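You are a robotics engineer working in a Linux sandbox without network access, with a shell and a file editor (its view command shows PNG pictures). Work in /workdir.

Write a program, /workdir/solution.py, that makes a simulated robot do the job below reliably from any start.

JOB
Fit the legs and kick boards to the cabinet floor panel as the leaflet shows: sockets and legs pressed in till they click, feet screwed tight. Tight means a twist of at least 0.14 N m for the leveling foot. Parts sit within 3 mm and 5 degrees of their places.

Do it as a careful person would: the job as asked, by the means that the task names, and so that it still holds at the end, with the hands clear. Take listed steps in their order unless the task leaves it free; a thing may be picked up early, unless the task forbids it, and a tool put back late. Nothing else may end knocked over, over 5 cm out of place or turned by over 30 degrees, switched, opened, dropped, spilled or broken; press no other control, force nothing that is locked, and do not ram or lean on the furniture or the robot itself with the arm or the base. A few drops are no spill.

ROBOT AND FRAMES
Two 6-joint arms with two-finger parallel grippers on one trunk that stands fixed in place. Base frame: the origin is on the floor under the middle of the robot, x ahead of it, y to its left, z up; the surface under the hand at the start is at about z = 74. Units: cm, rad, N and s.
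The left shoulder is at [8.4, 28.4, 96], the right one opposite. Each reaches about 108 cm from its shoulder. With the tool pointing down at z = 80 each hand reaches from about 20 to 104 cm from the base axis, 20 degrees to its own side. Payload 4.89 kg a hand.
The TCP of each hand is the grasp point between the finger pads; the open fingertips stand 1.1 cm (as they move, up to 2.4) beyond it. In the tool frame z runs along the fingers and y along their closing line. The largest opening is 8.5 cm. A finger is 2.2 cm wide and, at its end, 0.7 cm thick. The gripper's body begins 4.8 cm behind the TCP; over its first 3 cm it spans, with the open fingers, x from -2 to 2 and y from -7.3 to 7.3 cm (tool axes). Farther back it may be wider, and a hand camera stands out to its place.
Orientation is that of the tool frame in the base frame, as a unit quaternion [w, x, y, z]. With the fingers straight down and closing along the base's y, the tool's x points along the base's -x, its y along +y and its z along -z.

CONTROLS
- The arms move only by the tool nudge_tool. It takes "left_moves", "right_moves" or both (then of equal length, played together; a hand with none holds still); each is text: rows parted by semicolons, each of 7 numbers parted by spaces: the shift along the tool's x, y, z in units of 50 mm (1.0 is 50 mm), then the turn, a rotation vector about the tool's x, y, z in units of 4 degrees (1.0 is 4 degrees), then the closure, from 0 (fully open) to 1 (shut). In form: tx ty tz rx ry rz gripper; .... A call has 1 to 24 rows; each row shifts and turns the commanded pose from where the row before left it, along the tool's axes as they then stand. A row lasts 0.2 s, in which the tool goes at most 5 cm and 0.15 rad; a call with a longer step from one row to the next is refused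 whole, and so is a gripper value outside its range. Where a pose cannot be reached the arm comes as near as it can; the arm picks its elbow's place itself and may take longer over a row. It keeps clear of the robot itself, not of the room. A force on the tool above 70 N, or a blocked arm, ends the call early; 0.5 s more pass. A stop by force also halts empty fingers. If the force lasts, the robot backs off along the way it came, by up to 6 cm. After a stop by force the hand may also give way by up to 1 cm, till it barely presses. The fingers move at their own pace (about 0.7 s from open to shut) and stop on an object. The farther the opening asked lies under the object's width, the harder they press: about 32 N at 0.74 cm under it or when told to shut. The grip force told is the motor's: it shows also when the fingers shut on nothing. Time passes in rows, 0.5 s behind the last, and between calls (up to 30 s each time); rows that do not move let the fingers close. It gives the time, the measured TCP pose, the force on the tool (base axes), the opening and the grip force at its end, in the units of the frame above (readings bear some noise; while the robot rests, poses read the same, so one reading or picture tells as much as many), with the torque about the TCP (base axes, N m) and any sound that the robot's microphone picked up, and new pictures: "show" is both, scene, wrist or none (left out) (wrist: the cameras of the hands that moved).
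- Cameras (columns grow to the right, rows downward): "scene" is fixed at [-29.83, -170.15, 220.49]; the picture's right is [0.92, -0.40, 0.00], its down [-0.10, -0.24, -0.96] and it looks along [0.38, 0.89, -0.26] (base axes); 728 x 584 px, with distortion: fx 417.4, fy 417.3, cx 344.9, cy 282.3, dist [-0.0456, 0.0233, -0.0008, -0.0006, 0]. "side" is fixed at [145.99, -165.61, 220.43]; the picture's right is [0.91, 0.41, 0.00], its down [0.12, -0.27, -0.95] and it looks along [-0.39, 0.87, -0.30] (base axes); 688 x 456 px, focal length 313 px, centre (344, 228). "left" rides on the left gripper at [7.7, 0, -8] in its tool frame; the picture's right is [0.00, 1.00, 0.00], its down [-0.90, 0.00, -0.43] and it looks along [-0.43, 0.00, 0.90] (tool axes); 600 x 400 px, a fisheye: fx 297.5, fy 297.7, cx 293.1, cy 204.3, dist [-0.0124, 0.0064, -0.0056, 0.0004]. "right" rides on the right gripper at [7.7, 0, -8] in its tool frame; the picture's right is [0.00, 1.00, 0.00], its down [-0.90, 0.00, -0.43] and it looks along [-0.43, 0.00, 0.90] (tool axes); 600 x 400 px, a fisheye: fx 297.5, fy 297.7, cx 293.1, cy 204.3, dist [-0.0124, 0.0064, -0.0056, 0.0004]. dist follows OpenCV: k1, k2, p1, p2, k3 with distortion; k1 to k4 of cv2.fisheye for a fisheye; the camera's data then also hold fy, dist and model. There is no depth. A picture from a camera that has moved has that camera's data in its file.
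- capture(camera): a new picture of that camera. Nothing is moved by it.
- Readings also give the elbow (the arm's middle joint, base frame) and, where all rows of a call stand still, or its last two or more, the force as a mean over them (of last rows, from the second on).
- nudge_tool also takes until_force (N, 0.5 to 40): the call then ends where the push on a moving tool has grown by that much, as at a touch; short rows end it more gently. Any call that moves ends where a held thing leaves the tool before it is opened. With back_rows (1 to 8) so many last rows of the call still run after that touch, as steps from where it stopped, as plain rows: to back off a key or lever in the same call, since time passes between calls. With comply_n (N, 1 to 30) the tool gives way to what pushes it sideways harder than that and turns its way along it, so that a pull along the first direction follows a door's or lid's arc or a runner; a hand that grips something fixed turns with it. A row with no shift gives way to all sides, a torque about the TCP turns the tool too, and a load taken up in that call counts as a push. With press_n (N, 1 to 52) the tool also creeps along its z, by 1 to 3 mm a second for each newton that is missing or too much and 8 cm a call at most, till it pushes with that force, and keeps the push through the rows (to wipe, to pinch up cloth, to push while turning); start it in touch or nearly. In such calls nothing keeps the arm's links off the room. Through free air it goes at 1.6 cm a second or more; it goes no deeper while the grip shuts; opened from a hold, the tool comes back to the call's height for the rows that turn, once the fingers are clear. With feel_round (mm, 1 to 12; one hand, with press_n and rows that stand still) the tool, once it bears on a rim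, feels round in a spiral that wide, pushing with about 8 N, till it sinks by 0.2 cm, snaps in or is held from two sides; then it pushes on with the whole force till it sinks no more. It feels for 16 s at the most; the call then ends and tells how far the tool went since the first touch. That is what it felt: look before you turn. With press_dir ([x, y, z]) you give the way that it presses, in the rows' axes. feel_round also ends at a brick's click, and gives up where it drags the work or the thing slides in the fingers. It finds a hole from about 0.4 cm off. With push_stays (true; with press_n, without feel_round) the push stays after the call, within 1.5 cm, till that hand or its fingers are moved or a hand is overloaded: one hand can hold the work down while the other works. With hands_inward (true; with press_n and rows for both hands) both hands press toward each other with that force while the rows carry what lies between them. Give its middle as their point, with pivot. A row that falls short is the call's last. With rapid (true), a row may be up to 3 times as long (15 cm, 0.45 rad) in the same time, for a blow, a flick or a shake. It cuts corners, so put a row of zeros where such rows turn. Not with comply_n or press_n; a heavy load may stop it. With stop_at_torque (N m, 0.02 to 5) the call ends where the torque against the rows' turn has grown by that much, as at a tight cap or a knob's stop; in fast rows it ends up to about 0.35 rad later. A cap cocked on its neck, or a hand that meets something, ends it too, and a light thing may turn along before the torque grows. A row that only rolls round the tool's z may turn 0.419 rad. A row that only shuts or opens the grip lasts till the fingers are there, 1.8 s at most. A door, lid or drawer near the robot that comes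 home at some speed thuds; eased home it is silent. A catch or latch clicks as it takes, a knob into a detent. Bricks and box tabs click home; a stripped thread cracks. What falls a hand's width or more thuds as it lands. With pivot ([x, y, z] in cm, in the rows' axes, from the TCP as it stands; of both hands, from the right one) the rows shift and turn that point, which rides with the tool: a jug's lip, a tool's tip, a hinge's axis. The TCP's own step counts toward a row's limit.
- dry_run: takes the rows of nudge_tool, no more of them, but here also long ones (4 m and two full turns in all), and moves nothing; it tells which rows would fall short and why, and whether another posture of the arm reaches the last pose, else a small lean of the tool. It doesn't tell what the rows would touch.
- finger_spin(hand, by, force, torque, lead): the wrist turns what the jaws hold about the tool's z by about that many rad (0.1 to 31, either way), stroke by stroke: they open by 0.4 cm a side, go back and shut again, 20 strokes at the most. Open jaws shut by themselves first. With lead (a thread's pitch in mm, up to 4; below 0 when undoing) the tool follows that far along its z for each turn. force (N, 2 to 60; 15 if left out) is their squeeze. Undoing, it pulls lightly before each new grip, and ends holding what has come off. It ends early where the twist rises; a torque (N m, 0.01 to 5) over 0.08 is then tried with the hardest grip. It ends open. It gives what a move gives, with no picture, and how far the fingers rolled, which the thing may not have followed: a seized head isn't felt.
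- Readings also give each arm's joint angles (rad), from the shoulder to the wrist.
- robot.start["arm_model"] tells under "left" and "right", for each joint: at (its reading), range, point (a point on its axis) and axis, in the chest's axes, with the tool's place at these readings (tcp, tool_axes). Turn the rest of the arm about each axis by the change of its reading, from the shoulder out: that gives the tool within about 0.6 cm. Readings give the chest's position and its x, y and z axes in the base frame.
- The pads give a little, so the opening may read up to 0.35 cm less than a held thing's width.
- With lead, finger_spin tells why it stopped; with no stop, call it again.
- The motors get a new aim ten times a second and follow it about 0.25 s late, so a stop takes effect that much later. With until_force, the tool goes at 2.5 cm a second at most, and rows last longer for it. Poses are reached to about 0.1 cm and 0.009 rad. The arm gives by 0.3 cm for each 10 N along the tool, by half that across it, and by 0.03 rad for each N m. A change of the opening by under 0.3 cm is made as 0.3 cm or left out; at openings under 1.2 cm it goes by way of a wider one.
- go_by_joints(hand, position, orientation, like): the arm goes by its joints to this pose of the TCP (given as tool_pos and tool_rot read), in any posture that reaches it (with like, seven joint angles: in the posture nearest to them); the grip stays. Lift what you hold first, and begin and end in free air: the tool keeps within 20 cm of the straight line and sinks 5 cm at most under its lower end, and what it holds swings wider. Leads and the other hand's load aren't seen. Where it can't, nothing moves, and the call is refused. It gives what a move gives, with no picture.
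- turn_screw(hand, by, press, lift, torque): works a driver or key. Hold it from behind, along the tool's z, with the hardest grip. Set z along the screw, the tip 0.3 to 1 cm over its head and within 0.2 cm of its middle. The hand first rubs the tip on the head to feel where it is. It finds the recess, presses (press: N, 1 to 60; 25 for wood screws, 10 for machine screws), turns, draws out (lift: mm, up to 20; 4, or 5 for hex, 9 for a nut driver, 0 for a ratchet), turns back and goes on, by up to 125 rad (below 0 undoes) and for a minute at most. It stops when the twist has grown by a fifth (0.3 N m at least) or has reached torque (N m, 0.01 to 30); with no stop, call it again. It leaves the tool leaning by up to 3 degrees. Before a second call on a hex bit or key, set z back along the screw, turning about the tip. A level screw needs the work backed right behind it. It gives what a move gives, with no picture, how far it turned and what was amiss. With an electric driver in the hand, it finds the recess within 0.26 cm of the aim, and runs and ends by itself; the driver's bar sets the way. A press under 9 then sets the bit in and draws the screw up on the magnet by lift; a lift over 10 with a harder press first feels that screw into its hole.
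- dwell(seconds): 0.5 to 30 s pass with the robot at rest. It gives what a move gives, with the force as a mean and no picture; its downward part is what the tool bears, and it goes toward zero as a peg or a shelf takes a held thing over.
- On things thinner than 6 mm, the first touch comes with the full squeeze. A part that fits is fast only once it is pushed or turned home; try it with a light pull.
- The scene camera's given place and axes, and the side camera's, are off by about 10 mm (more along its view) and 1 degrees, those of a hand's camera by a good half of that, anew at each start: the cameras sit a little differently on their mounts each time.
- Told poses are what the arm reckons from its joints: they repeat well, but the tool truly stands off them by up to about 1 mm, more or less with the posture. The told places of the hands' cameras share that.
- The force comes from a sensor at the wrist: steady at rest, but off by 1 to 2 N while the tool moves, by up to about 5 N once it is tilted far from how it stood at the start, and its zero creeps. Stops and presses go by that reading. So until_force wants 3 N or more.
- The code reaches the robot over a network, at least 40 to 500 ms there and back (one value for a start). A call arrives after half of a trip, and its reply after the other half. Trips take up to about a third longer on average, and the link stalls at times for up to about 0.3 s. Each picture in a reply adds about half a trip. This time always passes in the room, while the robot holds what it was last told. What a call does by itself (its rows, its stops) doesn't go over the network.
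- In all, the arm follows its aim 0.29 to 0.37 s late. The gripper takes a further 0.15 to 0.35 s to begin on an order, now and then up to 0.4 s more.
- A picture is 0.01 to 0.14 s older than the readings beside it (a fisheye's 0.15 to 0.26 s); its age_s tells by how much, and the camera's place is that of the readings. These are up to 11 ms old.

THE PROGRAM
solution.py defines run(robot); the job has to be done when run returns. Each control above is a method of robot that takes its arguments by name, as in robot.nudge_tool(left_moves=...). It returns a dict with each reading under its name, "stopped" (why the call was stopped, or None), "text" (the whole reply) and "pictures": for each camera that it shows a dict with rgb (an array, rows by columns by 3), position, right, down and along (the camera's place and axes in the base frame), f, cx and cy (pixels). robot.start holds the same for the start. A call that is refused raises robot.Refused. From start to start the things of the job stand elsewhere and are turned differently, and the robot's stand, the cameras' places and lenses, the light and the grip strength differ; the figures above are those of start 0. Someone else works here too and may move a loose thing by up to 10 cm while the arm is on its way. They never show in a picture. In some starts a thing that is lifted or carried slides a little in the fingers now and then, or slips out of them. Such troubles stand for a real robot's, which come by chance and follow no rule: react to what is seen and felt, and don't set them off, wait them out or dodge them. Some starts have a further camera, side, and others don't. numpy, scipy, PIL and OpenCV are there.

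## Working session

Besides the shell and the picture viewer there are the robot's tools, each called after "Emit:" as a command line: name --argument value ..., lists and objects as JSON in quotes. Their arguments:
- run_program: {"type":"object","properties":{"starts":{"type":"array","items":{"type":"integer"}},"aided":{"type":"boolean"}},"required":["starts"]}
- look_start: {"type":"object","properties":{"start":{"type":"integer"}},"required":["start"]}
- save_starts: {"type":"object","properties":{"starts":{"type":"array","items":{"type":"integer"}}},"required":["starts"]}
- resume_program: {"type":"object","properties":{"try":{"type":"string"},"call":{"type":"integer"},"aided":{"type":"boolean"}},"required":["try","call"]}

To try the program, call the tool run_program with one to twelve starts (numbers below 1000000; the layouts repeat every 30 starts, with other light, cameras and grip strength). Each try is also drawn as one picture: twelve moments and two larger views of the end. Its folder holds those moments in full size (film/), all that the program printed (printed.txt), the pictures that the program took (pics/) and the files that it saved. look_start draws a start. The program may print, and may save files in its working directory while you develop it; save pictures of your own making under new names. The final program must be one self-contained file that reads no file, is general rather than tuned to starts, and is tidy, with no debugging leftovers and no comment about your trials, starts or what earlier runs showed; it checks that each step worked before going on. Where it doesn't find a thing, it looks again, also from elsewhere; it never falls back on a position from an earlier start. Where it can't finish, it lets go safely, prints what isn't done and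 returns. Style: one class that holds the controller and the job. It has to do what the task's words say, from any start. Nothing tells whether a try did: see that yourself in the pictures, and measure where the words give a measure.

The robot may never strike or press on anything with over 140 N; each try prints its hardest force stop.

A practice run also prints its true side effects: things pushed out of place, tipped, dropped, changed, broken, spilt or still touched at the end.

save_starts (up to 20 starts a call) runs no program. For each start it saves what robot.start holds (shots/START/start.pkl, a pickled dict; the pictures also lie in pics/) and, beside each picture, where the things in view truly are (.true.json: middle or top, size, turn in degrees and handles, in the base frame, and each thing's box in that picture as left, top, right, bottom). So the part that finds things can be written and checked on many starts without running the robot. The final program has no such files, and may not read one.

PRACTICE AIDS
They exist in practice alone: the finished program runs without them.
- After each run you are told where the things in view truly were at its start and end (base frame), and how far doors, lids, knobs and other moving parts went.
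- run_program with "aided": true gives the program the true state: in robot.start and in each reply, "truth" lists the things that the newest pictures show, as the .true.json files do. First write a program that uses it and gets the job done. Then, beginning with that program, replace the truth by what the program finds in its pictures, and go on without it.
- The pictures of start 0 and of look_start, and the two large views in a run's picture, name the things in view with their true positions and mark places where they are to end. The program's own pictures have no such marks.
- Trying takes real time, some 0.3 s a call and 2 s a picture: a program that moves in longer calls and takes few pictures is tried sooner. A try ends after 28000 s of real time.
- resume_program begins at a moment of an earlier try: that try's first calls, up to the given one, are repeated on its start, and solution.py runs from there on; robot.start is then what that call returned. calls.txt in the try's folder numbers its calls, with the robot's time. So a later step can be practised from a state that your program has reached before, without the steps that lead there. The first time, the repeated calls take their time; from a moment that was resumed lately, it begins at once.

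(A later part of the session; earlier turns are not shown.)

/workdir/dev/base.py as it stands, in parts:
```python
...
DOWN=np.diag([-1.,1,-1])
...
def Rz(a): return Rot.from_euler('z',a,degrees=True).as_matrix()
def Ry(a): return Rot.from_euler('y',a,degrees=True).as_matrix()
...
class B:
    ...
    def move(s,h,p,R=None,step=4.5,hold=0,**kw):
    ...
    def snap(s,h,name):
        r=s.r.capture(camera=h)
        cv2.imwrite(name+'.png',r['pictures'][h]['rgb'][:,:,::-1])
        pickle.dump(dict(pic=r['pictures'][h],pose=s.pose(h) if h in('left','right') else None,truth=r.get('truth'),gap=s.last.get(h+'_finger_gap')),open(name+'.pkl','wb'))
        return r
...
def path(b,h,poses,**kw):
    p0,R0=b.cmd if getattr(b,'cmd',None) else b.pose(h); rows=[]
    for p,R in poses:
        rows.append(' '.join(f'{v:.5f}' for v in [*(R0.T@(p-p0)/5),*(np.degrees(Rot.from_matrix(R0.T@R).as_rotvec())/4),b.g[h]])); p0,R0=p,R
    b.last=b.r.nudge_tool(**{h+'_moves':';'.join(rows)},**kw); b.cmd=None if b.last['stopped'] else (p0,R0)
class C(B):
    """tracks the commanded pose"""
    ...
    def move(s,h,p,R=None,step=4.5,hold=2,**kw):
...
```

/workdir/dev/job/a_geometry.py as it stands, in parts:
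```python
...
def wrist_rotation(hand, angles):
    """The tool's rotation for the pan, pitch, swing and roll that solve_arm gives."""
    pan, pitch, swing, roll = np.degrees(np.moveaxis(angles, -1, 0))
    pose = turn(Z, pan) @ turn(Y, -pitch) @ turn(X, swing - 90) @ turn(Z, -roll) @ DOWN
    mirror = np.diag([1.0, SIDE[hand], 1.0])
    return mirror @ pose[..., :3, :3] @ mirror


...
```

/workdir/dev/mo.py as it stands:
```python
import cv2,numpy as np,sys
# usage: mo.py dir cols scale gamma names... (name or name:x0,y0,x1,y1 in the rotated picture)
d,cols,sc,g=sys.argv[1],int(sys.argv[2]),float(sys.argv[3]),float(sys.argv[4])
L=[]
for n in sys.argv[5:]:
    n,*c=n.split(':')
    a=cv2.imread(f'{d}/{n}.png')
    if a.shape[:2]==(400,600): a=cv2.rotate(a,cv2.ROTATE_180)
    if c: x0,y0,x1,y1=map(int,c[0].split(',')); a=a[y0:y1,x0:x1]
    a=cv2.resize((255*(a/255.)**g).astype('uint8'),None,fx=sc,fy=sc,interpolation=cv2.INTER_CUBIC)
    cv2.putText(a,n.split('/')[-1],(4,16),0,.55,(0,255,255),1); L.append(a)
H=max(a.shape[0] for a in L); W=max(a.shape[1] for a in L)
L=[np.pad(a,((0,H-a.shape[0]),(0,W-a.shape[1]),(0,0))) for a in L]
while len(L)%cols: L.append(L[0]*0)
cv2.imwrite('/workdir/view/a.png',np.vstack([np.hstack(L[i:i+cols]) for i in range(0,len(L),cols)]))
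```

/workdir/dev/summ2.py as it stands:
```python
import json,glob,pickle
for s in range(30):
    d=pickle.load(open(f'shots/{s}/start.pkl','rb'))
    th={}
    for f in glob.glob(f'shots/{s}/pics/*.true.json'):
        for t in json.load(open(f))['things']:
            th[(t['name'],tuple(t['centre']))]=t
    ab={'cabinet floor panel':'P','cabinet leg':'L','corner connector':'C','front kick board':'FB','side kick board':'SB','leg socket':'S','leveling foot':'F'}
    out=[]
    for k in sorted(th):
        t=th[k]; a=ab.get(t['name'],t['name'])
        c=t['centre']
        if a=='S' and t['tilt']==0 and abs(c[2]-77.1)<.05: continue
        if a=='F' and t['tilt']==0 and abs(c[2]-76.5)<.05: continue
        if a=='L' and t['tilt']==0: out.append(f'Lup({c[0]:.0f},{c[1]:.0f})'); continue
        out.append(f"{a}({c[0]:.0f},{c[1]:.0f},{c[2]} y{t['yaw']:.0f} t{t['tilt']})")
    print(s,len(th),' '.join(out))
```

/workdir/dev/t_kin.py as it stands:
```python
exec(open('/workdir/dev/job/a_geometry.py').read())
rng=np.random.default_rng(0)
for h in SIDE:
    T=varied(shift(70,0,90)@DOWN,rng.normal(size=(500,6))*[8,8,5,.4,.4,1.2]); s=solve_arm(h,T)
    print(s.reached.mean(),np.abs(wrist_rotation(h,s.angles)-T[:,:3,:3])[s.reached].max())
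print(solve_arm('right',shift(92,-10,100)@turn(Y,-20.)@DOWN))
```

View /workdir/start0/pics/000_scene.png

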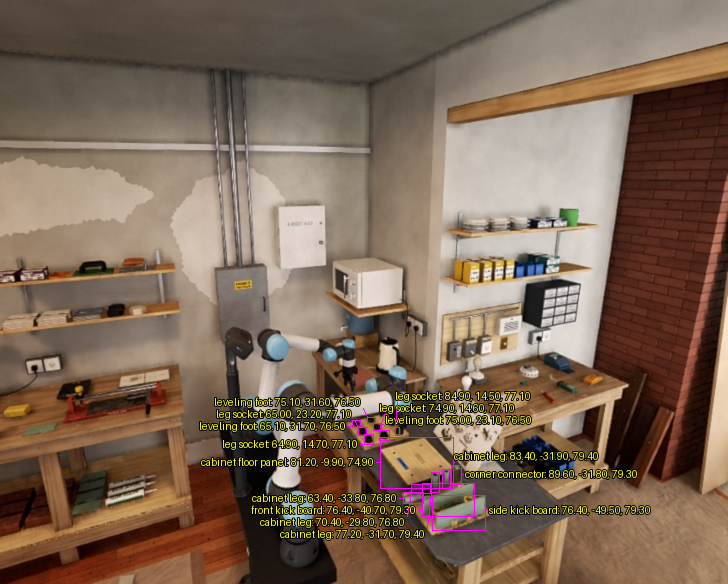

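```bash
cd /workdir && python3 dev/summ2.py | cut -c1-260; cat shots/0/pics/000_scene.true.json | head -c 3000; cat solution.py
```

```text
0 16 P(81,-10,74.9 y-92 t0) L(63,-34,76.8 y-147 t90) L(70,-30,76.8 y-167 t90) Lup(77,-32) Lup(83,-32) C(90,-32,79.3 y87 t0) FB(76,-41,79.3 y-2 t0) SB(76,-50,79.3 y-2 t0)
1 16 P(79,-9,74.9 y-90 t0) L(61,-24,75.6 y-122 t90) Lup(71,-30) Lup(78,-30) Lup(84,-30) C(90,-33,79.3 y156 t0) FB(77,-39,79.3 y0 t0) S(61,12,76.0 y-124 t32) F(59,32,76.4 y-95 t93) SB(77,-48,79.3 y0 t0)
2 16 P(79,-9,74.9 y-94 t0) L(61,-24,75.6 y-100 t89) L(66,-29,76.8 y-47 t90) L(72,-30,76.8 y-73 t90) L(86,-32,76.8 y-165 t90) C(98,-30,75.5 y93 t90) FB(75,-39,79.3 y-4 t0) S(61,23,76.0 y-46 t31) SB(75,-48,79.3 y-4 t0)
3 16 P(83,-8,74.9 y-93 t0) L(64,-33,76.1 y-118 t77) L(71,-29,76.8 y22 t90) Lup(76,-30) Lup(89,-30) C(103,-29,75.5 y-88 t90) FB(82,-39,79.3 y0 t0) S(66,16,76.1 y173 t35) SB(82,-48,79.3 y0 t0)
4 16 P(79,-9,74.9 y-90 t0) L(61,-24,75.6 y-110 t90) L(63,-33,76.8 y-153 t90) L(74,-29,76.8 y78 t90) Lup(84,-30) C(90,-30,79.3 y-90 t0) FB(77,-39,79.3 y0 t0) S(59,22,75.9 y4 t30) SB(77,-48,79.3 y0 t0)
5 16 P(83,2,74.9 y-89 t0) L(60,-21,76.8 y-103 t90) L(69,-21,76.8 y-75 t90) Lup(75,-22) L(81,-20,76.8 y-117 t90) C(90,-21,79.3 y-44 t0) FB(75,-31,79.3 y6 t0) F(60,40,75.9 y145 t0) SB(77,-40,79.3 y6 t0)
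6 16 P(78,-4,74.9 y-90 t0) L(59,-28,76.1 y-141 t75) L(65,-22,76.8 y-78 t90) Lup(78,-25) L(82,-26,76.8 y-16 t90) C(96,-30,75.5 y162 t90) FB(77,-34,79.3 y0 t0) S(61,27,76.0 y124 t33) SB(77,-43,79.3 y0 t0)
7 16 P(80,-8,74.9 y-89 t0) L(59,-26,75.6 y180 t90) L(68,-34,76.8 y-121 t90) L(72,-29,76.8 y-130 t90) L(78,-34,76.8 y-17 t90) C(90,-33,79.3 y-95 t0) FB(76,-41,79.3 y-5 t0) SB(85,-55,79.3 y162 t0)
8 16 P(80,-13,74.9 y-87 t0) L(59,-26,75.6 y-83 t90) L(69,-35,76.8 y-128 t90) Lup(78,-35) L(86,-37,76.8 y120 t90) C(99,-36,75.5 y95 t90) FB(77,-44,79.3 y0 t0) SB(85,-56,78.1 y-1 t0)
9 16 P(79,-4,74.9 y-90 t0) Lup(65,-25) L(67,-41,76.8 y-175 t90) Lup(71,-25) Lup(77,-25) C(98,-26,75.3 y-88 t90) FB(76,-34,79.3 y-1 t0) SB(85,-54,76.3 y-161 t45)
10 16 P(81,-8,74.9 y-92 t0) Lup(65,-32) L(71,-34,76.8 y-90 t90) L(76,-31,76.8 y78 t90) L(88,-33,76.8 y-126 t90) C(100,-41,75.3 y-87 t90) FB(77,-42,79.3 y-4 t0) SB(76,-51,79.3 y-4 t0)
11 16 P(78,-7,74.9 y-173 t0) L(64,-33,76.8 y-59 t89) L(75,-34,76.8 y40 t90) L(76,-28,76.5 y135 t76) L(81,-34,76.8 y170 t90) C(92,-33,79.3 y34 t0) FB(78,-41,79.3 y5 t0) SB(79,-50,79.3 y5 t0)
12 16 P(79,-9,74.9 y-90 t0) L(62,-28,76.8 y141 t90) L(70,-27,76.8 y106 t87) Lup(78,-30) L(86,-28,76.8 y-108 t90) C(97,-31,76.3 y-106 t77) FB(77,-39,79.3 y0 t0) SB(77,-48,79.3 y0 t0)
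13 16 P(84,-9,74.9 y-91 t0) Lup(66,-32) Lup(72,-32) Lup(78,-32) L(83,-32,76.8 y-26 t90) C(92,-33,79.3 y100 t0) FB(78,-41,79.3 y3 t0) S(59,16,75.9 y92 t30) SB(82,-60,77.2 y-1 t90)
14 16 P(81,-8,74.9 y-90 t0) Lup(66,-31) Lup(72,-31) L(77,-29,76.8 y63 t90) L(84,-32,76.8 y-130 t90) C(93,-29,79.3 y-139 t0) FB(78,-40,79.3 y0 t0) S(61,14,76.1 y100 t35) SB(74,-52,78.1 y0 t0)
15 16 P(89,-14,74.9 y-90 t0) L(76,-38,76.8 y74 t90) Lup(81,-37) L(86,-36,76.8 y108 t90) Lup(94,-38) C(99,-36,79.3 y165 t0) FB(86,-46,79.3 y-6 t0) SB(85,-55,79.3 y-6 t0)
16 16 P(79,-9,74.9 y-90 t0) L(61,-31,76.8 y174 t90) Lup(70,-31) L(75,-28,76.8 y164 t90) Lup(82,-30) C(88,-30,79.3 y-86 t0) FB(76,-40,79.3 y4 t0) SB(77,-49,79.3 y4 t0)
17 16 P(77,-9,74.9 y-90 t0) L(58,-22,75.6 y118 t89) L(61,-29,76.8 y-140 t90) Lup(70,-30) L(83,-28,76.8 y28 t90) C(90,-28,79.3 y92 t0) FB(76,-40,79.3 y0 t0) S(61,22,76.1 y-102 t34) SB(86,-52,78.1 y-1 t0)
18 16 P(84,-9,74.9 y-90 t0) L(69,-32,76.8 y7 t90) Lup(76,-30) L(84,-31,76.8 y-156 t90) L(91,-28,76.8 y64 t90) C(101,-32,78.2 y-68 t49) FB(81,-40,79.3 y-3 t0) S(65,19,76.0 y89 t13) F(67,28,75.7 y30 t54) SB(81,-48,79.3 y-3 t0)
19 16 P(79,-9,74.9 y-90 t0) L(64,-30,76.8 y-135 t89) L(72,-32,76.8 y-38 t90) Lup(77,-31) Lup(83,-31) C(97,-33,75.5 y91 t90) FB(77,-40,79.3 y2 t0) S(61,22,76.0 y-10 t33) SB(77,-49,79.3 y2 t0)
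20 16 P(80,-8,74.9 y-90 t0) L(65,-28,76.8 y-164 t90) L(72,-29,76.8 y-66 t90) Lup(78,-31) L(83,-34,76.8 y-99 t90) C(91,-34,79.3 y-80 t0) FB(76,-40,79.3 y-5 t0) S(61,21,76.1 y-115 t34) SB(76,-49,79.3 y-5 t0)
21 16 P(79,-9,74.9 y-90 t0) L(64,-32,76.8 y-150 t90) L(71,-32,76.8 y71 t90) L(77,-30,76.8 y9 t90) Lup(82,-31) C(90,-27,79.3 y179 t0) FB(77,-41,79.3 y11 t0) SB(79,-50,79.3 y11 t0)
22 16 P(80,-9,74.9 y-90 t0) Lup(63,-30) Lup(70,-30) Lup(76,-30) Lup(82,-30) C(98,-32,75.5 y-80 t90) FB(76,-39,79.3 y2 t0) F(60,16,75.7 y97 t54) SB(76,-48,79.3 y2 t0)
23 16 P(83,-9,74.9 y-95 t0) Lup(66,-31) Lup(72,-31) Lup(78,-32) L(85,-33,76.8 y108 t90) C(91,-32,79.3 y-94 t0) FB(77,-41,79.3 y-4 t0) S(59,13,75.9 y72 t30) SB(77,-50,79.3 y-4 t0)
24 16 P(80,-9,74.9 y-90 t0) L(65,-39,76.8 y-117 t90) L(71,-33,76.8 y-92 t90) L(80,-25,75.6 y89 t90) L(84,-34,76.8 y-12 t90) C(89,-28,79.3 y55 t0) FB(78,-43,79.3 y13 t0) S(61,12,76.1 y30 t34) SB(80,-51,79.3 y13 t0)
25 16 P(84,-14,74.9 y-90 t0) Lup(70,-35) Lup(77,-35) L(87,-35,76.8 y21 t90) L(93,-35,76.8 y-101 t90) C(106,-43,75.3 y-101 t90) FB(82,-44,79.3 y2 t0) S(66,18,76.1 y-144 t34) SB(83,-52,79.3 y2 t0)
26 16 P(80,-9,74.9 y-90 t0) L(64,-26,75.6 y90 t90) L(75,-32,76.8 y160 t90) L(78,-46,76.8 y-100 t90) Lup(81,-30) C(89,-28,79.3 y164 t0) FB(74,-40,79.3 y2 t0) SB(81,-60,75.7 y-171 t42)
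27 16 P(84,-9,74.9 y-90 t0) L(66,-25,75.7 y89 t93) L(66,-32,76.7 y141 t74) L(77,-28,76.8 y114 t90) Lup(83,-30) C(94,-28,79.3 y144 t0) FB(82,-39,79.3 y0 t0) S(64,29,75.9 y-169 t30) S(66,11,76.1 y86 t34) SB(90,-52,78.1 y1 t0)
28 16 P(77,2,74.9 y-180 t0) L(62,-20,76.8 y27 t89) L(73,-13,75.6 y87 t90) L(85,-24,76.8 y85 t90) L(85,-15,75.6 y63 t90) C(100,-28,75.3 y-87 t90) FB(76,-30,79.3 y-7 t0) SB(75,-39,79.3 y-7 t0)
29 16 P(78,-9,74.9 y-92 t0) L(63,-32,76.8 y-85 t90) Lup(73,-30) L(80,-33,76.8 y-113 t90) L(87,-33,76.8 y17 t90) C(92,-31,79.3 y-93 t0) FB(78,-40,79.3 y-3 t0) SB(78,-49,79.3 y-3 t0)
{"time_s": 0.0, "things": [{"name": "cabinet floor panel", "centre": [81.2, -9.9, 74.9], "size": [30.0, 28.0, 1.8], "yaw": -92.0, "tilt": 0, "foot_top_z": [74.0, 75.8], "box": [380, 437, 453, 488]}, {"name": "front kick board", "centre": [76.4, -40.7, 79.3], "size": [26.9, 6.4, 8.2], "yaw": -2.0, "tilt": 0, "foot_top_z": [75.2, 83.4], "box": [422, 483, 474, 516]}, {"name": "side kick board", "centre": [76.4, -49.5, 79.3], "size": [24.9, 6.4, 8.2], "yaw": -2.0, "tilt": 0, "foot_top_z": [75.2, 83.4], "box": [432, 495, 485, 530]}, {"name": "corner connector", "centre": [89.6, -31.8, 79.3], "size": [3.1, 3.1, 8.2], "yaw": 87.0, "tilt": 0, "foot_top_z": [75.2, 83.4], "box": [451, 465, 461, 484]}, {"name": "leg socket", "centre": [64.9, 14.7, 77.1], "size": [5.4, 5.4, 3.8], "yaw": -91.0, "tilt": 0, "foot_top_z": [75.2, 79.0], "box": [364, 434, 373, 444]}, {"name": "cabinet leg", "centre": [63.4, -33.8, 76.8], "size": [3.2, 3.2, 8.5], "yaw": -147.0, "tilt": 90, "foot_top_z": [75.2, 78.4], "box": [403, 492, 423, 503]}, {"name": "leveling foot", "centre": [75.0, 23.1, 76.5], "size": [4.8, 4.8, 3.8], "yaw": -91.0, "tilt": 0, "foot_top_z": [74.6, 78.3], "box": [373, 423, 381, 430]}, {"name": "leg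 socket", "centre": [74.9, 14.6, 77.1], "size": [5.4, 5.4, 3.8], "yaw": -91.0, "tilt": 0, "foot_top_z": [75.2, 79.0], "box": [379, 430, 389, 440]}, {"name": "cabinet leg", "centre": [70.4, -29.8, 76.8], "size": [3.2, 3.2, 8.5], "yaw": -167.0, "tilt": 90, "foot_top_z": [75.2, 78.4], "box": [411, 484, 430, 493]}, {"name": "leveling foot", "centre": [85.0, 23.0, 76.5], "size": [4.8, 4.8, 3.8], "yaw": -91.0, "tilt": 0, "foot_top_z": [74.6, 78.3]}, {"name": "leg socket", "centre": [84.9, 14.5, 77.1], "size": [5.4, 5.4, 3.8], "yaw": -91.0, "tilt": 0, "foot_top_z": [75.2, 79.0], "box": [395, 427, 399, 435]}, {"name": "cabinet leg", "centre": [77.2, -31.7, 79.4], "size": [3.2, 3.2, 8.5], "yaw": -92.0, "tilt": 0, "foot_top_z": [75.2, 83.7], "box": [431, 472, 439, 492]}, {"name": "leveling foot", "centre": [65.1, 31.7, 76.5], "size": [4.8, 4.8, 3.8], "yaw": -91.0, "tilt": 0, "foot_top_z": [74.6, 78.3], "box": [352, 420, 360, 427]}, {"name": "leg socket", "centre": [65.0, 23.2, 77.1], "size": [5.4, 5.4, 3.8], "yaw": -91.0, "tilt": 0, "foot_top_z": [75.2, 79.0], "box": [358, 427, 366, 435]}, {"name": "cabinet leg", "centre": [83.4, -31.9, 79.4], "size": [3.2, 3.2, 8.5], "yaw": -92.0, "tilt": 0, "foot_top_z": [75.2, 83.7], "box": [442, 469, 450, 488]}, {"name": "leveling foot", "centre": [75.1, 31.6, 76.5], "size": [4.8, 4.8, 3.8], "yaw": -91.0, "tilt": 0, "foot_top_z": [74.6, 78.3], "box": [367, 417, 375, 423]}]}import sys; sys.path.insert(0,'/workdir/dev')
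from base import *
def run(robot):
    b=C(robot); L='left'; R='right'; b.verbose=False
    pc=np.array([79.6,-8.6]); H=[pc+d for d in ([-8.5,9.5],[-8.5,-9.5],[8.5,-9.5])]
    S=[[67.7,13.8],[67.3,22.3],[77.7,14.3]]
    b.move(R,[80,-20,100],DOWN)
    def seat(h,z0,z1,tag):
        b.move(R,[*h,z0+.6],DOWN); b.move(R,[*h,z1+.1],DOWN,step=.3,hold=0,until_force=5)
        if b.pose(R)[0][2]>z1+.5: b.still(R,3,press_n=12,feel_round=4)
        for f in (12,18,24,30,36):
            if 'snap' in b.last['text']: break
            b.still(R,3,press_n=f)
    for s,h in zip(S,H):
        b.g[R]=.3; b.move(R,[*s[:2],90],DOWN); b.move(R,[*s[:2],79.3],DOWN); b.grip(R,0); b.move(R,[*s[:2],84],DOWN); b.move(R,[*h,84],DOWN)
        seat(h,79.9,78.7,'s'); b.grip(R,6); b.move(R,[*h,90],DOWN)
    for s,h in zip([[63.3,-30.3],[69.5,-30.1],[75.7,-29.8]],H):
        b.g[R]=.35; b.move(R,[*s[:2],93],DOWN); b.move(R,[*s[:2],82.5],DOWN); b.grip(R,0); b.move(R,[*s[:2],94],DOWN); b.move(R,[*h,94],DOWN)
        seat(h,85.7,83.55,'l'); b.grip(R,5.5); b.move(R,[*h,94],DOWN)
    b.truth('cabinet leg'); b.truth('panel')
    for name,t,off,yaw,tgt in [('front',[75.5,-38.9,0],1.45,-90,(H[0]+H[1])/2+[-3.75,0]),('side',[76.1,-47.7,0],-1.55,0,(H[1]+H[2])/2+[0,-3.75])]:
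        Rb=Rz(2); c=np.array(t)+Rb@[off,-2.6,0]
        b.g[R]=.6; b.move(R,[*c[:2],94],Rb@DOWN); b.move(R,[*c[:2],83],Rb@DOWN); b.grip(R,0); b.snap(R,name+'0')
        b.move(R,[*c[:2],95],Rb@DOWN); Rt=Rz(yaw)@DOWN
        b.move(R,[*tgt,95],Rt); b.move(R,[*tgt,91],Rt);b.snap(R,name+'1'); b.truth(name)
        b.move(R,[*tgt,83.2],Rt,step=.5,until_force=5,hold=0); b.truth(name); b.snap(R,name+'2')
        if b.pose(R)[0][2]>85:
            b.still(R,3,press_n=8,feel_round=4); b.truth(name); b.move(R,b.pose(R)[0]*[1,1,0]+[0,0,83.2],step=.5,until_force=8,hold=0)
        b.still(R,2,press_n=20)
        b.grip(R,3.5); b.move(R,[*tgt,95],Rt); b.truth(name); b.truth('panel')
    b.grip(R,8.5)
    for i,(yaw,tilt) in enumerate([(0,0),(0,25),(60,25),(120,25),(0,0),(-60,25),(-120,25)]):
        b.look(R,[*(H[1]-2),84],22,yaw,tilt); b.snap(R,f'a{i}')
    print('real',time.time()-b.t0)
```

```bash
cd /workdir && sed -i 's/turn(Z, -roll) @ DOWN/turn(Z, roll) @ DOWN/' dev/job/a_geometry.py && python3 dev/t_kin.py | head -3 && python3 dev/mo.py runs 3 1 0.8 004_start0/p0 004_start0/c0 004_start0/b0 005_start0/p0 005_start0/s1 009_start22/a1 && echo ok
```

```text
0.854 7.771561172376096e-16
0.826 7.494005416219807e-16
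namespace(angles=array([-0.2304604 ,  0.34054247,  1.64900224,  0.21700733]), elbow=np.float64(0.668589725670862), reached=np.True_, balls=array([[ 84.74917296, -10.        , 119.92148356],
ok
```

View /workdir/view/a.png

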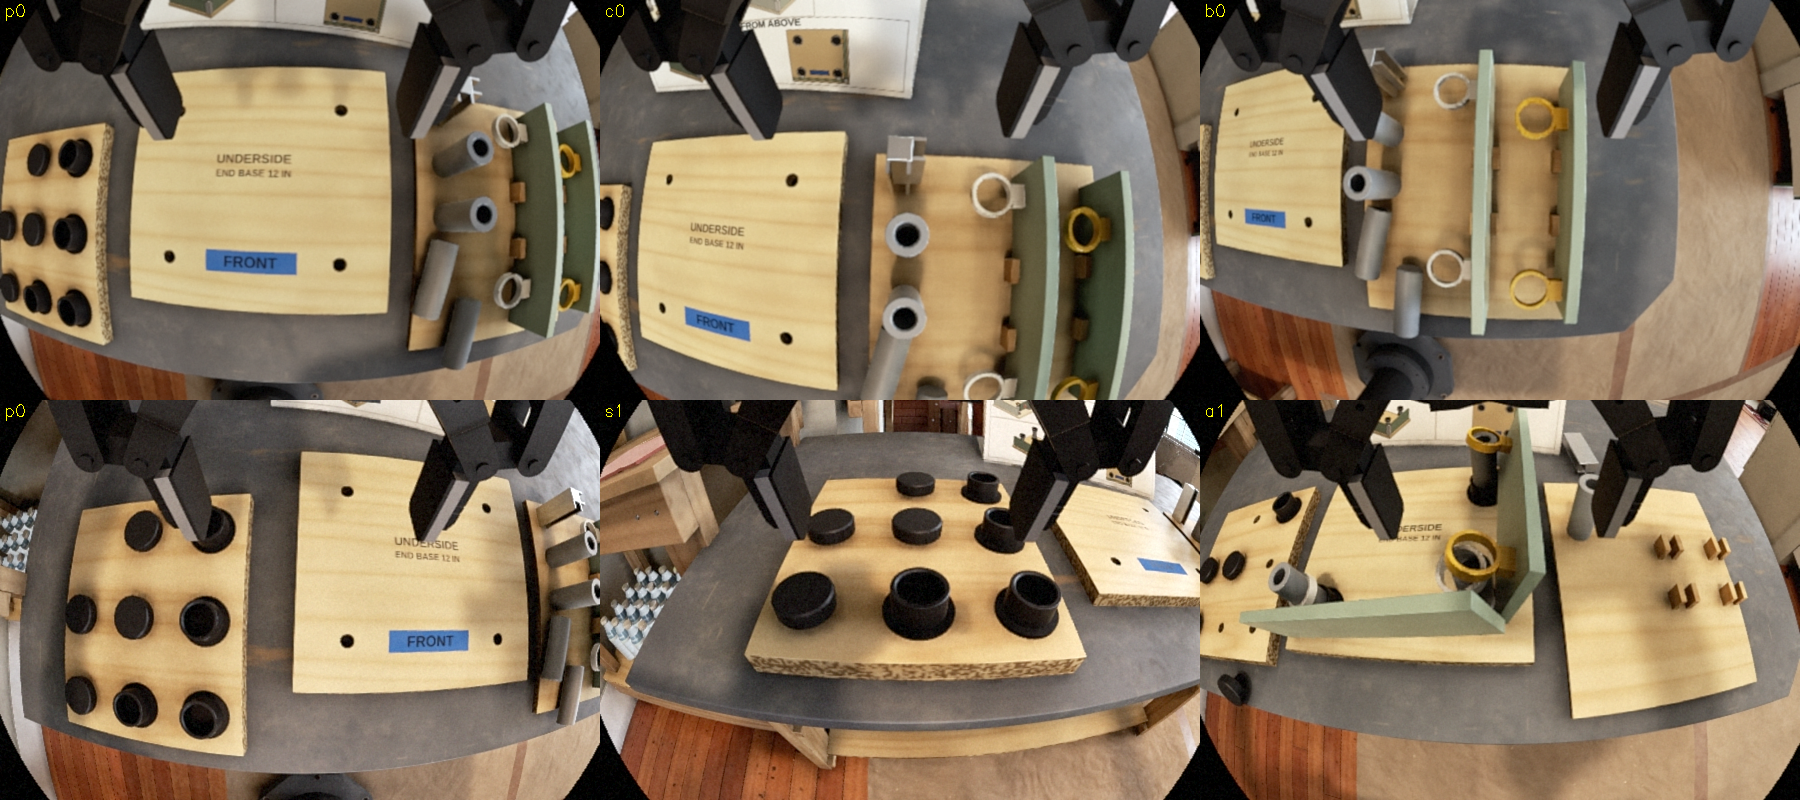

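```bash
cd /workdir && cat > dev/t1.py <<'E'
import cv2,numpy as np,pickle
L=[]
for s in (0,5,11,15,25,28):
    D=pickle.load(open(f'shots/{s}/start.pkl','rb'))
    a=D['pictures']['scene']['rgb'][:,:,::-1]
    L.append(cv2.resize(a[230:584,230:630],None,fx=1.5,fy=1.5,interpolation=cv2.INTER_CUBIC))
cv2.imwrite('view/a.png',np.vstack([np.hstack(L[:3]),np.hstack(L[3:])]))
for s in range(30):
    D=pickle.load(open(f'shots/{s}/start.pkl','rb'))
    print(s,D['left_tool_pos'],D['right_tool_pos'],D['left_tool_rot'],list(D['pictures']))
print({k:(v if not hasattr(v,'shape') else v.shape) for k,v in D['pictures']['left'].items()})
E
python3 dev/t1.py
```

```text
0 [63.29, 38.33, 98.94] [60.11, -22.45, 108.64] [0.0, 0.0, 1.0, 0.0] ['scene', 'right', 'left', 'side']
1 [48.6, 27.99, 107.66] [52.92, -18.58, 106.94] [0.0, -0.002, 1.0, -0.002] ['scene', 'right', 'left', 'side']
2 [56.2, 24.91, 99.14] [64.96, -24.63, 107.79] [0.001, 0.0, 1.0, -0.001] ['scene', 'right', 'left', 'side']
3 [54.21, 35.06, 101.71] [54.73, -12.03, 106.27] [0.0, 0.0, 1.0, 0.0] ['scene', 'right', 'left', 'side']
4 [59.14, 31.75, 105.41] [60.75, -16.33, 108.67] [0.0, 0.0, 1.0, 0.0] ['scene', 'right', 'left', 'side']
5 [58.28, 41.67, 99.71] [55.55, -7.32, 103.08] [0.0, 0.0, 1.0, 0.001] ['scene', 'right', 'left', 'side']
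6 [58.85, 31.16, 107.57] [60.39, -12.72, 106.47] [0.0, 0.0, 1.0, 0.001] ['scene', 'right', 'left', 'side']
7 [57.15, 23.91, 108.01] [59.28, -18.11, 98.83] [0.001, 0.0, 1.0, 0.0] ['scene', 'right', 'left']
8 [65.4, 39.86, 107.9] [65.16, -26.65, 107.44] [0.0, 0.0, 1.0, 0.0] ['scene', 'right', 'left', 'side']
9 [49.58, 36.41, 103.35] [62.26, -20.55, 100.35] [0.0, 0.001, 1.0, 0.0] ['scene', 'right', 'left', 'side']
10 [60.0, 31.73, 105.13] [64.03, -19.47, 98.32] [0.0, 0.001, 1.0, 0.001] ['scene', 'right', 'left', 'side']
11 [62.33, 43.64, 106.83] [59.56, -20.13, 107.32] [0.0, 0.0, 1.0, 0.0] ['scene', 'right', 'left', 'side']
12 [53.93, 29.52, 104.53] [64.41, -20.53, 99.89] [0.0, 0.001, 1.0, 0.0] ['scene', 'right', 'left', 'side']
13 [65.8, 31.61, 105.14] [53.76, -15.86, 97.98] [0.0, 0.0, 1.0, 0.0] ['scene', 'right', 'left', 'side']
14 [70.39, 37.82, 98.58] [63.21, -25.67, 99.84] [0.001, 0.0, 1.0, 0.001] ['scene', 'right', 'left', 'side']
15 [63.27, 26.29, 104.05] [52.72, -19.07, 104.12] [0.0, 0.0, 1.0, 0.0] ['scene', 'right', 'left', 'side']
16 [71.94, 31.89, 99.7] [54.74, -12.09, 101.22] [0.0, 0.0, 1.0, 0.0] ['scene', 'right', 'left']
17 [53.86, 27.16, 107.21] [64.39, -26.17, 104.4] [0.0, 0.0, 1.0, 0.0] ['scene', 'right', 'left', 'side']
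18 [56.64, 33.31, 107.44] [54.4, -13.49, 107.41] [0.0, 0.0, 1.0, 0.0] ['scene', 'right', 'left', 'side']
19 [58.32, 26.26, 100.82] [56.51, -19.37, 104.41] [0.001, -0.001, 1.0, 0.0] ['scene', 'right', 'left']
20 [57.32, 28.74, 101.87] [54.09, -14.61, 104.66] [0.001, 0.001, 1.0, 0.0] ['scene', 'right', 'left']
21 [55.51, 38.99, 102.63] [70.32, -27.72, 103.1] [0.0, 0.0, 1.0, -0.001] ['scene', 'right', 'left', 'side']
22 [61.32, 34.15, 98.03] [54.74, -11.75, 105.14] [0.0, 0.0, 1.0, 0.0] ['scene', 'right', 'left']
23 [71.38, 36.57, 100.0] [63.2, -26.04, 101.24] [0.0, 0.0, 1.0, 0.0] ['scene', 'right', 'left', 'side']
24 [61.91, 40.83, 104.45] [53.55, -16.5, 99.67] [0.0, 0.0, 1.0, 0.0] ['scene', 'right', 'left']
25 [51.55, 22.02, 105.75] [66.62, -24.42, 98.34] [0.0, 0.0, 1.0, 0.0] ['scene', 'right', 'left', 'side']
26 [56.67, 24.98, 107.96] [53.94, -15.09, 105.85] [0.0, 0.0, 1.0, 0.0] ['scene', 'right', 'left', 'side']
27 [63.01, 26.83, 108.56] [65.0, -22.94, 100.73] [0.0, 0.0, 1.0, 0.0] ['scene', 'right', 'left']
28 [50.15, 37.72, 104.62] [54.15, -14.49, 98.49] [0.0, 0.0, 1.0, 0.0] ['scene', 'right', 'left']
29 [64.11, 33.02, 107.58] [55.16, -22.09, 104.39] [0.0, 0.0, 1.0, 0.0] ['scene', 'right', 'left', 'side']
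{'position': (3,), 'right': (3,), 'down': (3,), 'along': (3,), 'f': 297.5, 'cx': 293.1, 'cy': 204.3, 'fy': 297.7, 'dist': (4,), 'model': 'fisheye', 'age_s': 0.223, 'rgb': (400, 600, 3)}
```

View /workdir/view/a.png

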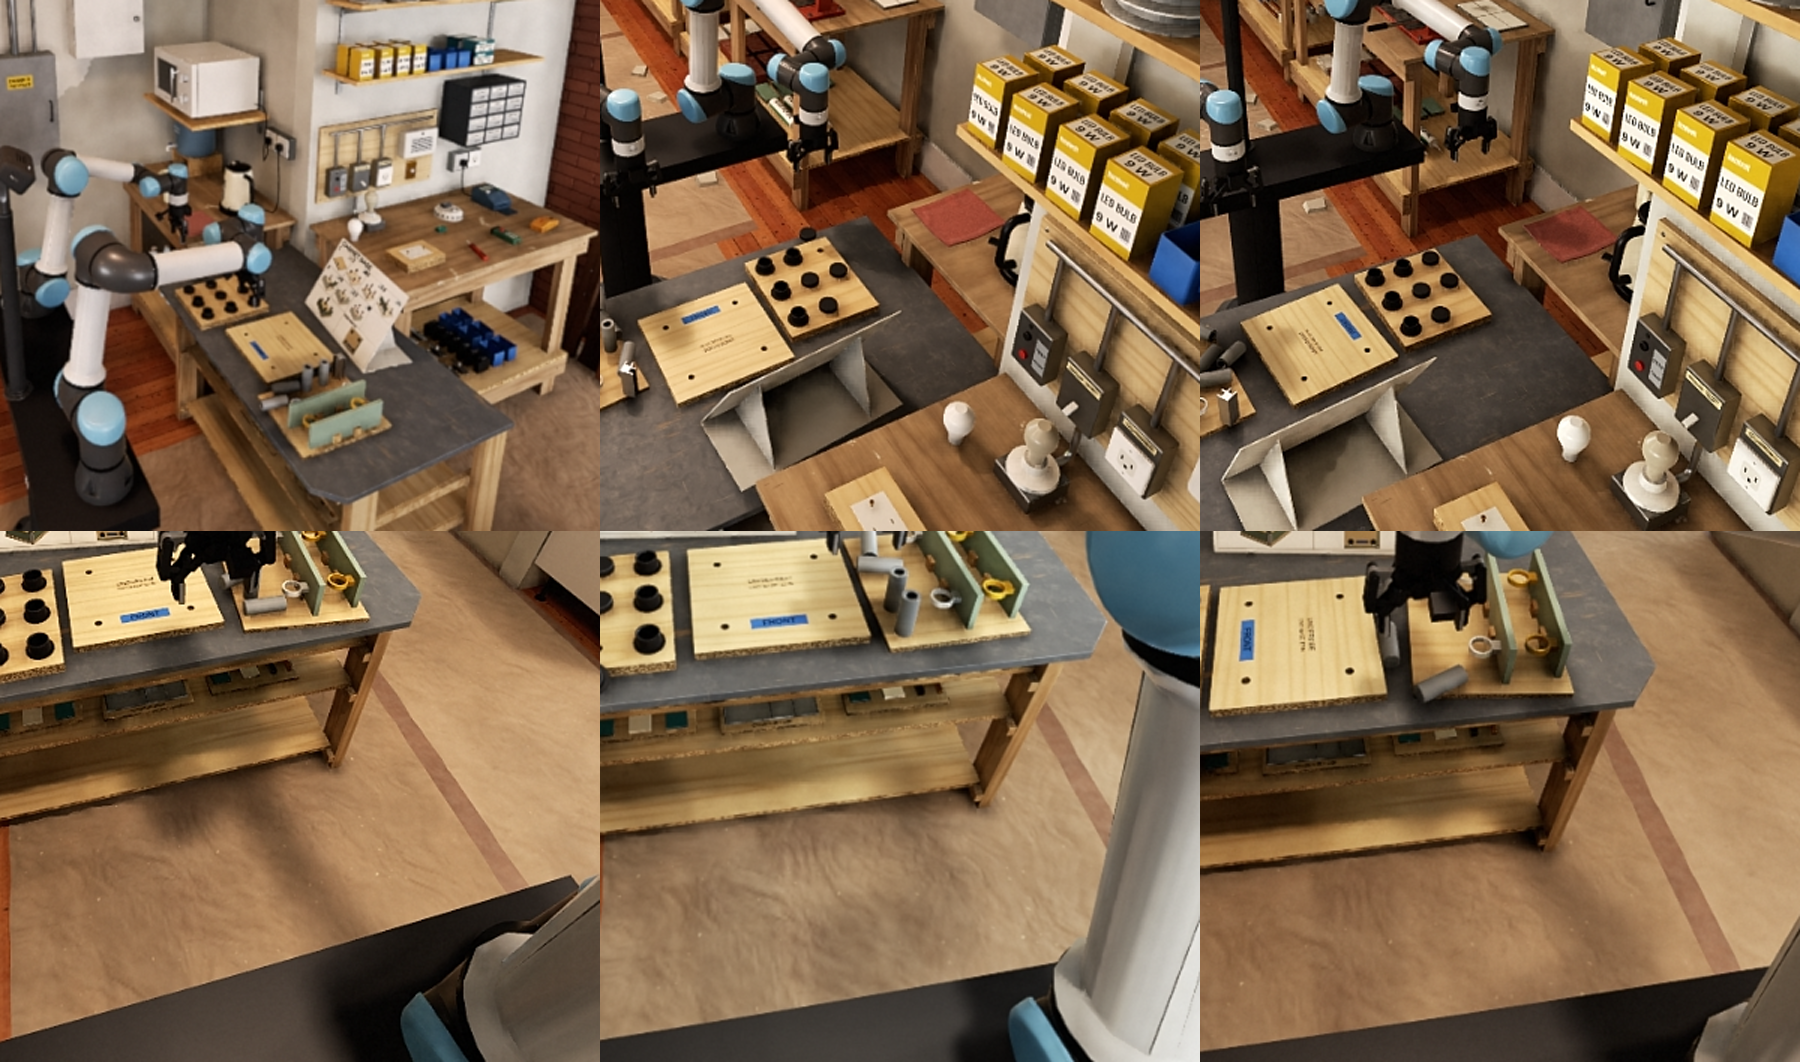

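```bash
cd /workdir && cat > solution.py <<'E'
import sys; sys.path.insert(0,'/workdir/dev')
from base import *
def run(robot):
    b=C(robot); L='left'; R='right'; b.verbose=False
    def look(h,t,dist,yaw,pitch,name):
        Rm=Rz(yaw)@Ry(-pitch)@DOWN
        p=np.array([*t,75.])-Rm@(dist*np.array([-.22,0,.975])+[7.7,0,-8])
        b.move(h,p,Rm); b.snap(h,name)
    b.move(L,[50,45,108],DOWN)
    look(R,[80,-8],42,0,5,'r0')
    P=np.array([t['centre'] for t in b.r.capture(camera=R)['truth'] if 'panel' in t['name']][0][:2])
    for i,(d,dist,yaw,pitch) in enumerate([((0,-4),33,75,15),((0,0),31,0,-5),((0,-12),33,-85,20),((-10,-24),30,-30,-10),((12,-24),30,0,0),((0,-42),33,0,0),((3,-42),32,80,15)]):
        look(R,P+d,dist,yaw,pitch,f'r{i+1}')
    b.move(R,[50,-45,108],DOWN)
    for i,(d,dist,yaw,pitch) in enumerate([((0,8),33,-75,15),((0,0),34,0,8),((0,14),33,75,20),((-10,32),29,20,-10),((-2,32),30,0,12)]):
        look(L,P+d,dist,yaw,pitch,f'l{i}')
E
```

```text
(no output)
```

Emit:
run_program --starts '[12,13]' --aided true

```text
start 12: the program ran to its end; ended at 43 s after 29 calls; force stops 0; side effects: none; picture: runs/010_start12/film.png
truly, at the start (base frame, cm): cabinet floor panel middle [78.7, -8.8, 74.9], turned -90.0 degrees; front kick board middle [77.0, -39.4, 79.3], turned 0.0 degrees; side kick board middle [77.3, -48.2, 79.3], turned 0.0 degrees; corner connector middle [96.6, -31.0, 76.3], turned -106.0 degrees; leg socket middle [65.7, 12.7, 77.1], turned -85.0 degrees; cabinet leg middle [62.4, -27.5, 76.8], turned 141.0 degrees; leveling foot middle [74.9, 22.1, 76.5], turned -85.0 degrees; leg socket middle [75.6, 13.6, 77.1], turned -85.0 degrees; cabinet leg middle [69.5, -26.8, 76.8], turned 106.0 degrees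; leveling foot middle [84.8, 23.0, 76.5], turned -85.0 degrees; leg socket middle [85.6, 14.5, 77.1], turned -85.0 degrees; cabinet leg middle [77.6, -30.3, 79.4], turned -90.0 degrees; leveling foot middle [64.1, 29.7, 76.5], turned -85.0 degrees; leg socket middle [64.9, 21.2, 77.1], turned -85.0 degrees; cabinet leg middle [85.5, -27.8, 76.8], turned -108.0 degrees; leveling foot middle [74.1, 30.6, 76.5], turned -85.0 degrees
truly, at the end (base frame, cm): cabinet floor panel middle [78.7, -8.8, 74.9], turned -90.0 degrees; front kick board middle [77.0, -39.4, 79.3], turned 0.0 degrees; side kick board middle [77.3, -48.2, 79.3], turned 0.0 degrees; corner connector middle [96.6, -31.0, 76.3], turned -106.0 degrees; leg socket middle [65.7, 12.7, 77.1], turned -85.0 degrees; cabinet leg middle [62.4, -27.5, 76.8], turned 141.0 degrees; leveling foot middle [74.9, 22.1, 76.5], turned -85.0 degrees; leg socket middle [75.6, 13.6, 77.1], turned -85.0 degrees; cabinet leg middle [69.5, -26.8, 76.8], turned 106.0 degrees; leveling foot middle [84.8, 23.0, 76.5], turned -85.0 degrees; leg socket middle [85.6, 14.5, 77.1], turned -85.0 degrees; cabinet leg middle [77.6, -30.3, 79.4], turned -90.0 degrees; leveling foot middle [64.1, 29.7, 76.5], turned -85.0 degrees; leg socket middle [64.9, 21.2, 77.1], turned -85.0 degrees; cabinet leg middle [85.5, -27.8, 76.8], turned -108.0 degrees; leveling foot middle [74.1, 30.6, 76.5], turned -85.0 degrees

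start 13: the program ran to its end; ended at 58 s after 29 calls; force stops 0; side effects: none; picture: runs/010_start13/film.png
truly, at the start (base frame, cm): cabinet floor panel middle [83.6, -9.2, 74.9], turned -91.0 degrees; front kick board middle [78.4, -40.8, 79.3], turned 3.0 degrees; side kick board middle [82.3, -60.3, 77.2], turned -1.0 degrees; corner connector middle [91.8, -33.0, 79.3], turned 100.0 degrees; leg socket middle [59.1, 16.2, 75.9], turned 92.0 degrees; cabinet leg middle [66.1, -32.4, 79.4], turned -87.0 degrees; leveling foot middle [77.2, 21.7, 76.5], turned -90.0 degrees; leg socket middle [77.2, 13.2, 77.1], turned -90.0 degrees; cabinet leg middle [72.3, -32.0, 79.4], turned -87.0 degrees; leveling foot middle [87.2, 21.7, 76.5], turned -90.0 degrees; leg socket middle [87.2, 13.2, 77.1], turned -90.0 degrees; cabinet leg middle [78.5, -31.7, 79.4], turned -87.0 degrees; leveling foot middle [67.2, 30.2, 76.5], turned -90.0 degrees; leg socket middle [67.2, 21.7, 77.1], turned -90.0 degrees; cabinet leg middle [83.4, -31.9, 76.8], turned -26.0 degrees; leveling foot middle [77.2, 30.2, 76.5], turned -90.0 degrees
truly, at the end (base frame, cm): cabinet floor panel middle [83.6, -9.2, 74.9], turned -91.0 degrees; front kick board middle [78.4, -40.8, 79.3], turned 3.0 degrees; side kick board middle [82.3, -60.3, 77.2], turned -1.0 degrees; corner connector middle [91.8, -33.0, 79.3], turned 100.0 degrees; leg socket middle [59.1, 16.2, 75.9], turned 92.0 degrees; cabinet leg middle [66.1, -32.4, 79.4], turned -87.0 degrees; leveling foot middle [77.2, 21.7, 76.5], turned -90.0 degrees; leg socket middle [77.2, 13.2, 77.1], turned -90.0 degrees; cabinet leg middle [72.3, -32.0, 79.4], turned -87.0 degrees; leveling foot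 middle [87.2, 21.7, 76.5], turned -90.0 degrees; leg socket middle [87.2, 13.2, 77.1], turned -90.0 degrees; cabinet leg middle [78.5, -31.7, 79.4], turned -87.0 degrees; leveling foot middle [67.2, 30.2, 76.5], turned -90.0 degrees; leg socket middle [67.2, 21.7, 77.1], turned -90.0 degrees; cabinet leg middle [83.4, -31.9, 76.8], turned -26.0 degrees; leveling foot middle [77.2, 30.2, 76.5], turned -90.0 degrees
move err 0.22 0.53 right t 14.4 p [86.24, -9.31, 96.99] F [0.3, 0.0, -0.2] T [0.01, 0.04, 0.01] gap 8.53 0.1  
move err 0.23 0.55 right t 18.9 p [83.06, -13.21, 97.94] F [0.6, 0.6, -0.3] T [-0.09, 0.06, -0.01] gap 8.53 0.1  
move err 2.70 4.54 right t 25.8 p [94.03, -33.58, 96.14] F [0.1, 0.3, -0.4] T [-0.04, 0.02, 0.01] gap 8.53 0.1  
move err 1.61 19.25 left t 49.9 p [81.1, -4.24, 98.37] F [0.6, 0.1, 0.9] T [-0.05, 0.1, 0.02] gap 8.53 0.0
```

```bash
cd /workdir && python3 dev/mo.py runs/010_start12 4 0.8 0.9 r0 r1 r2 r3 r4 r5 r6 r7 l0 l1 l2 l3 l4 && echo ok
```

```text
ok
```

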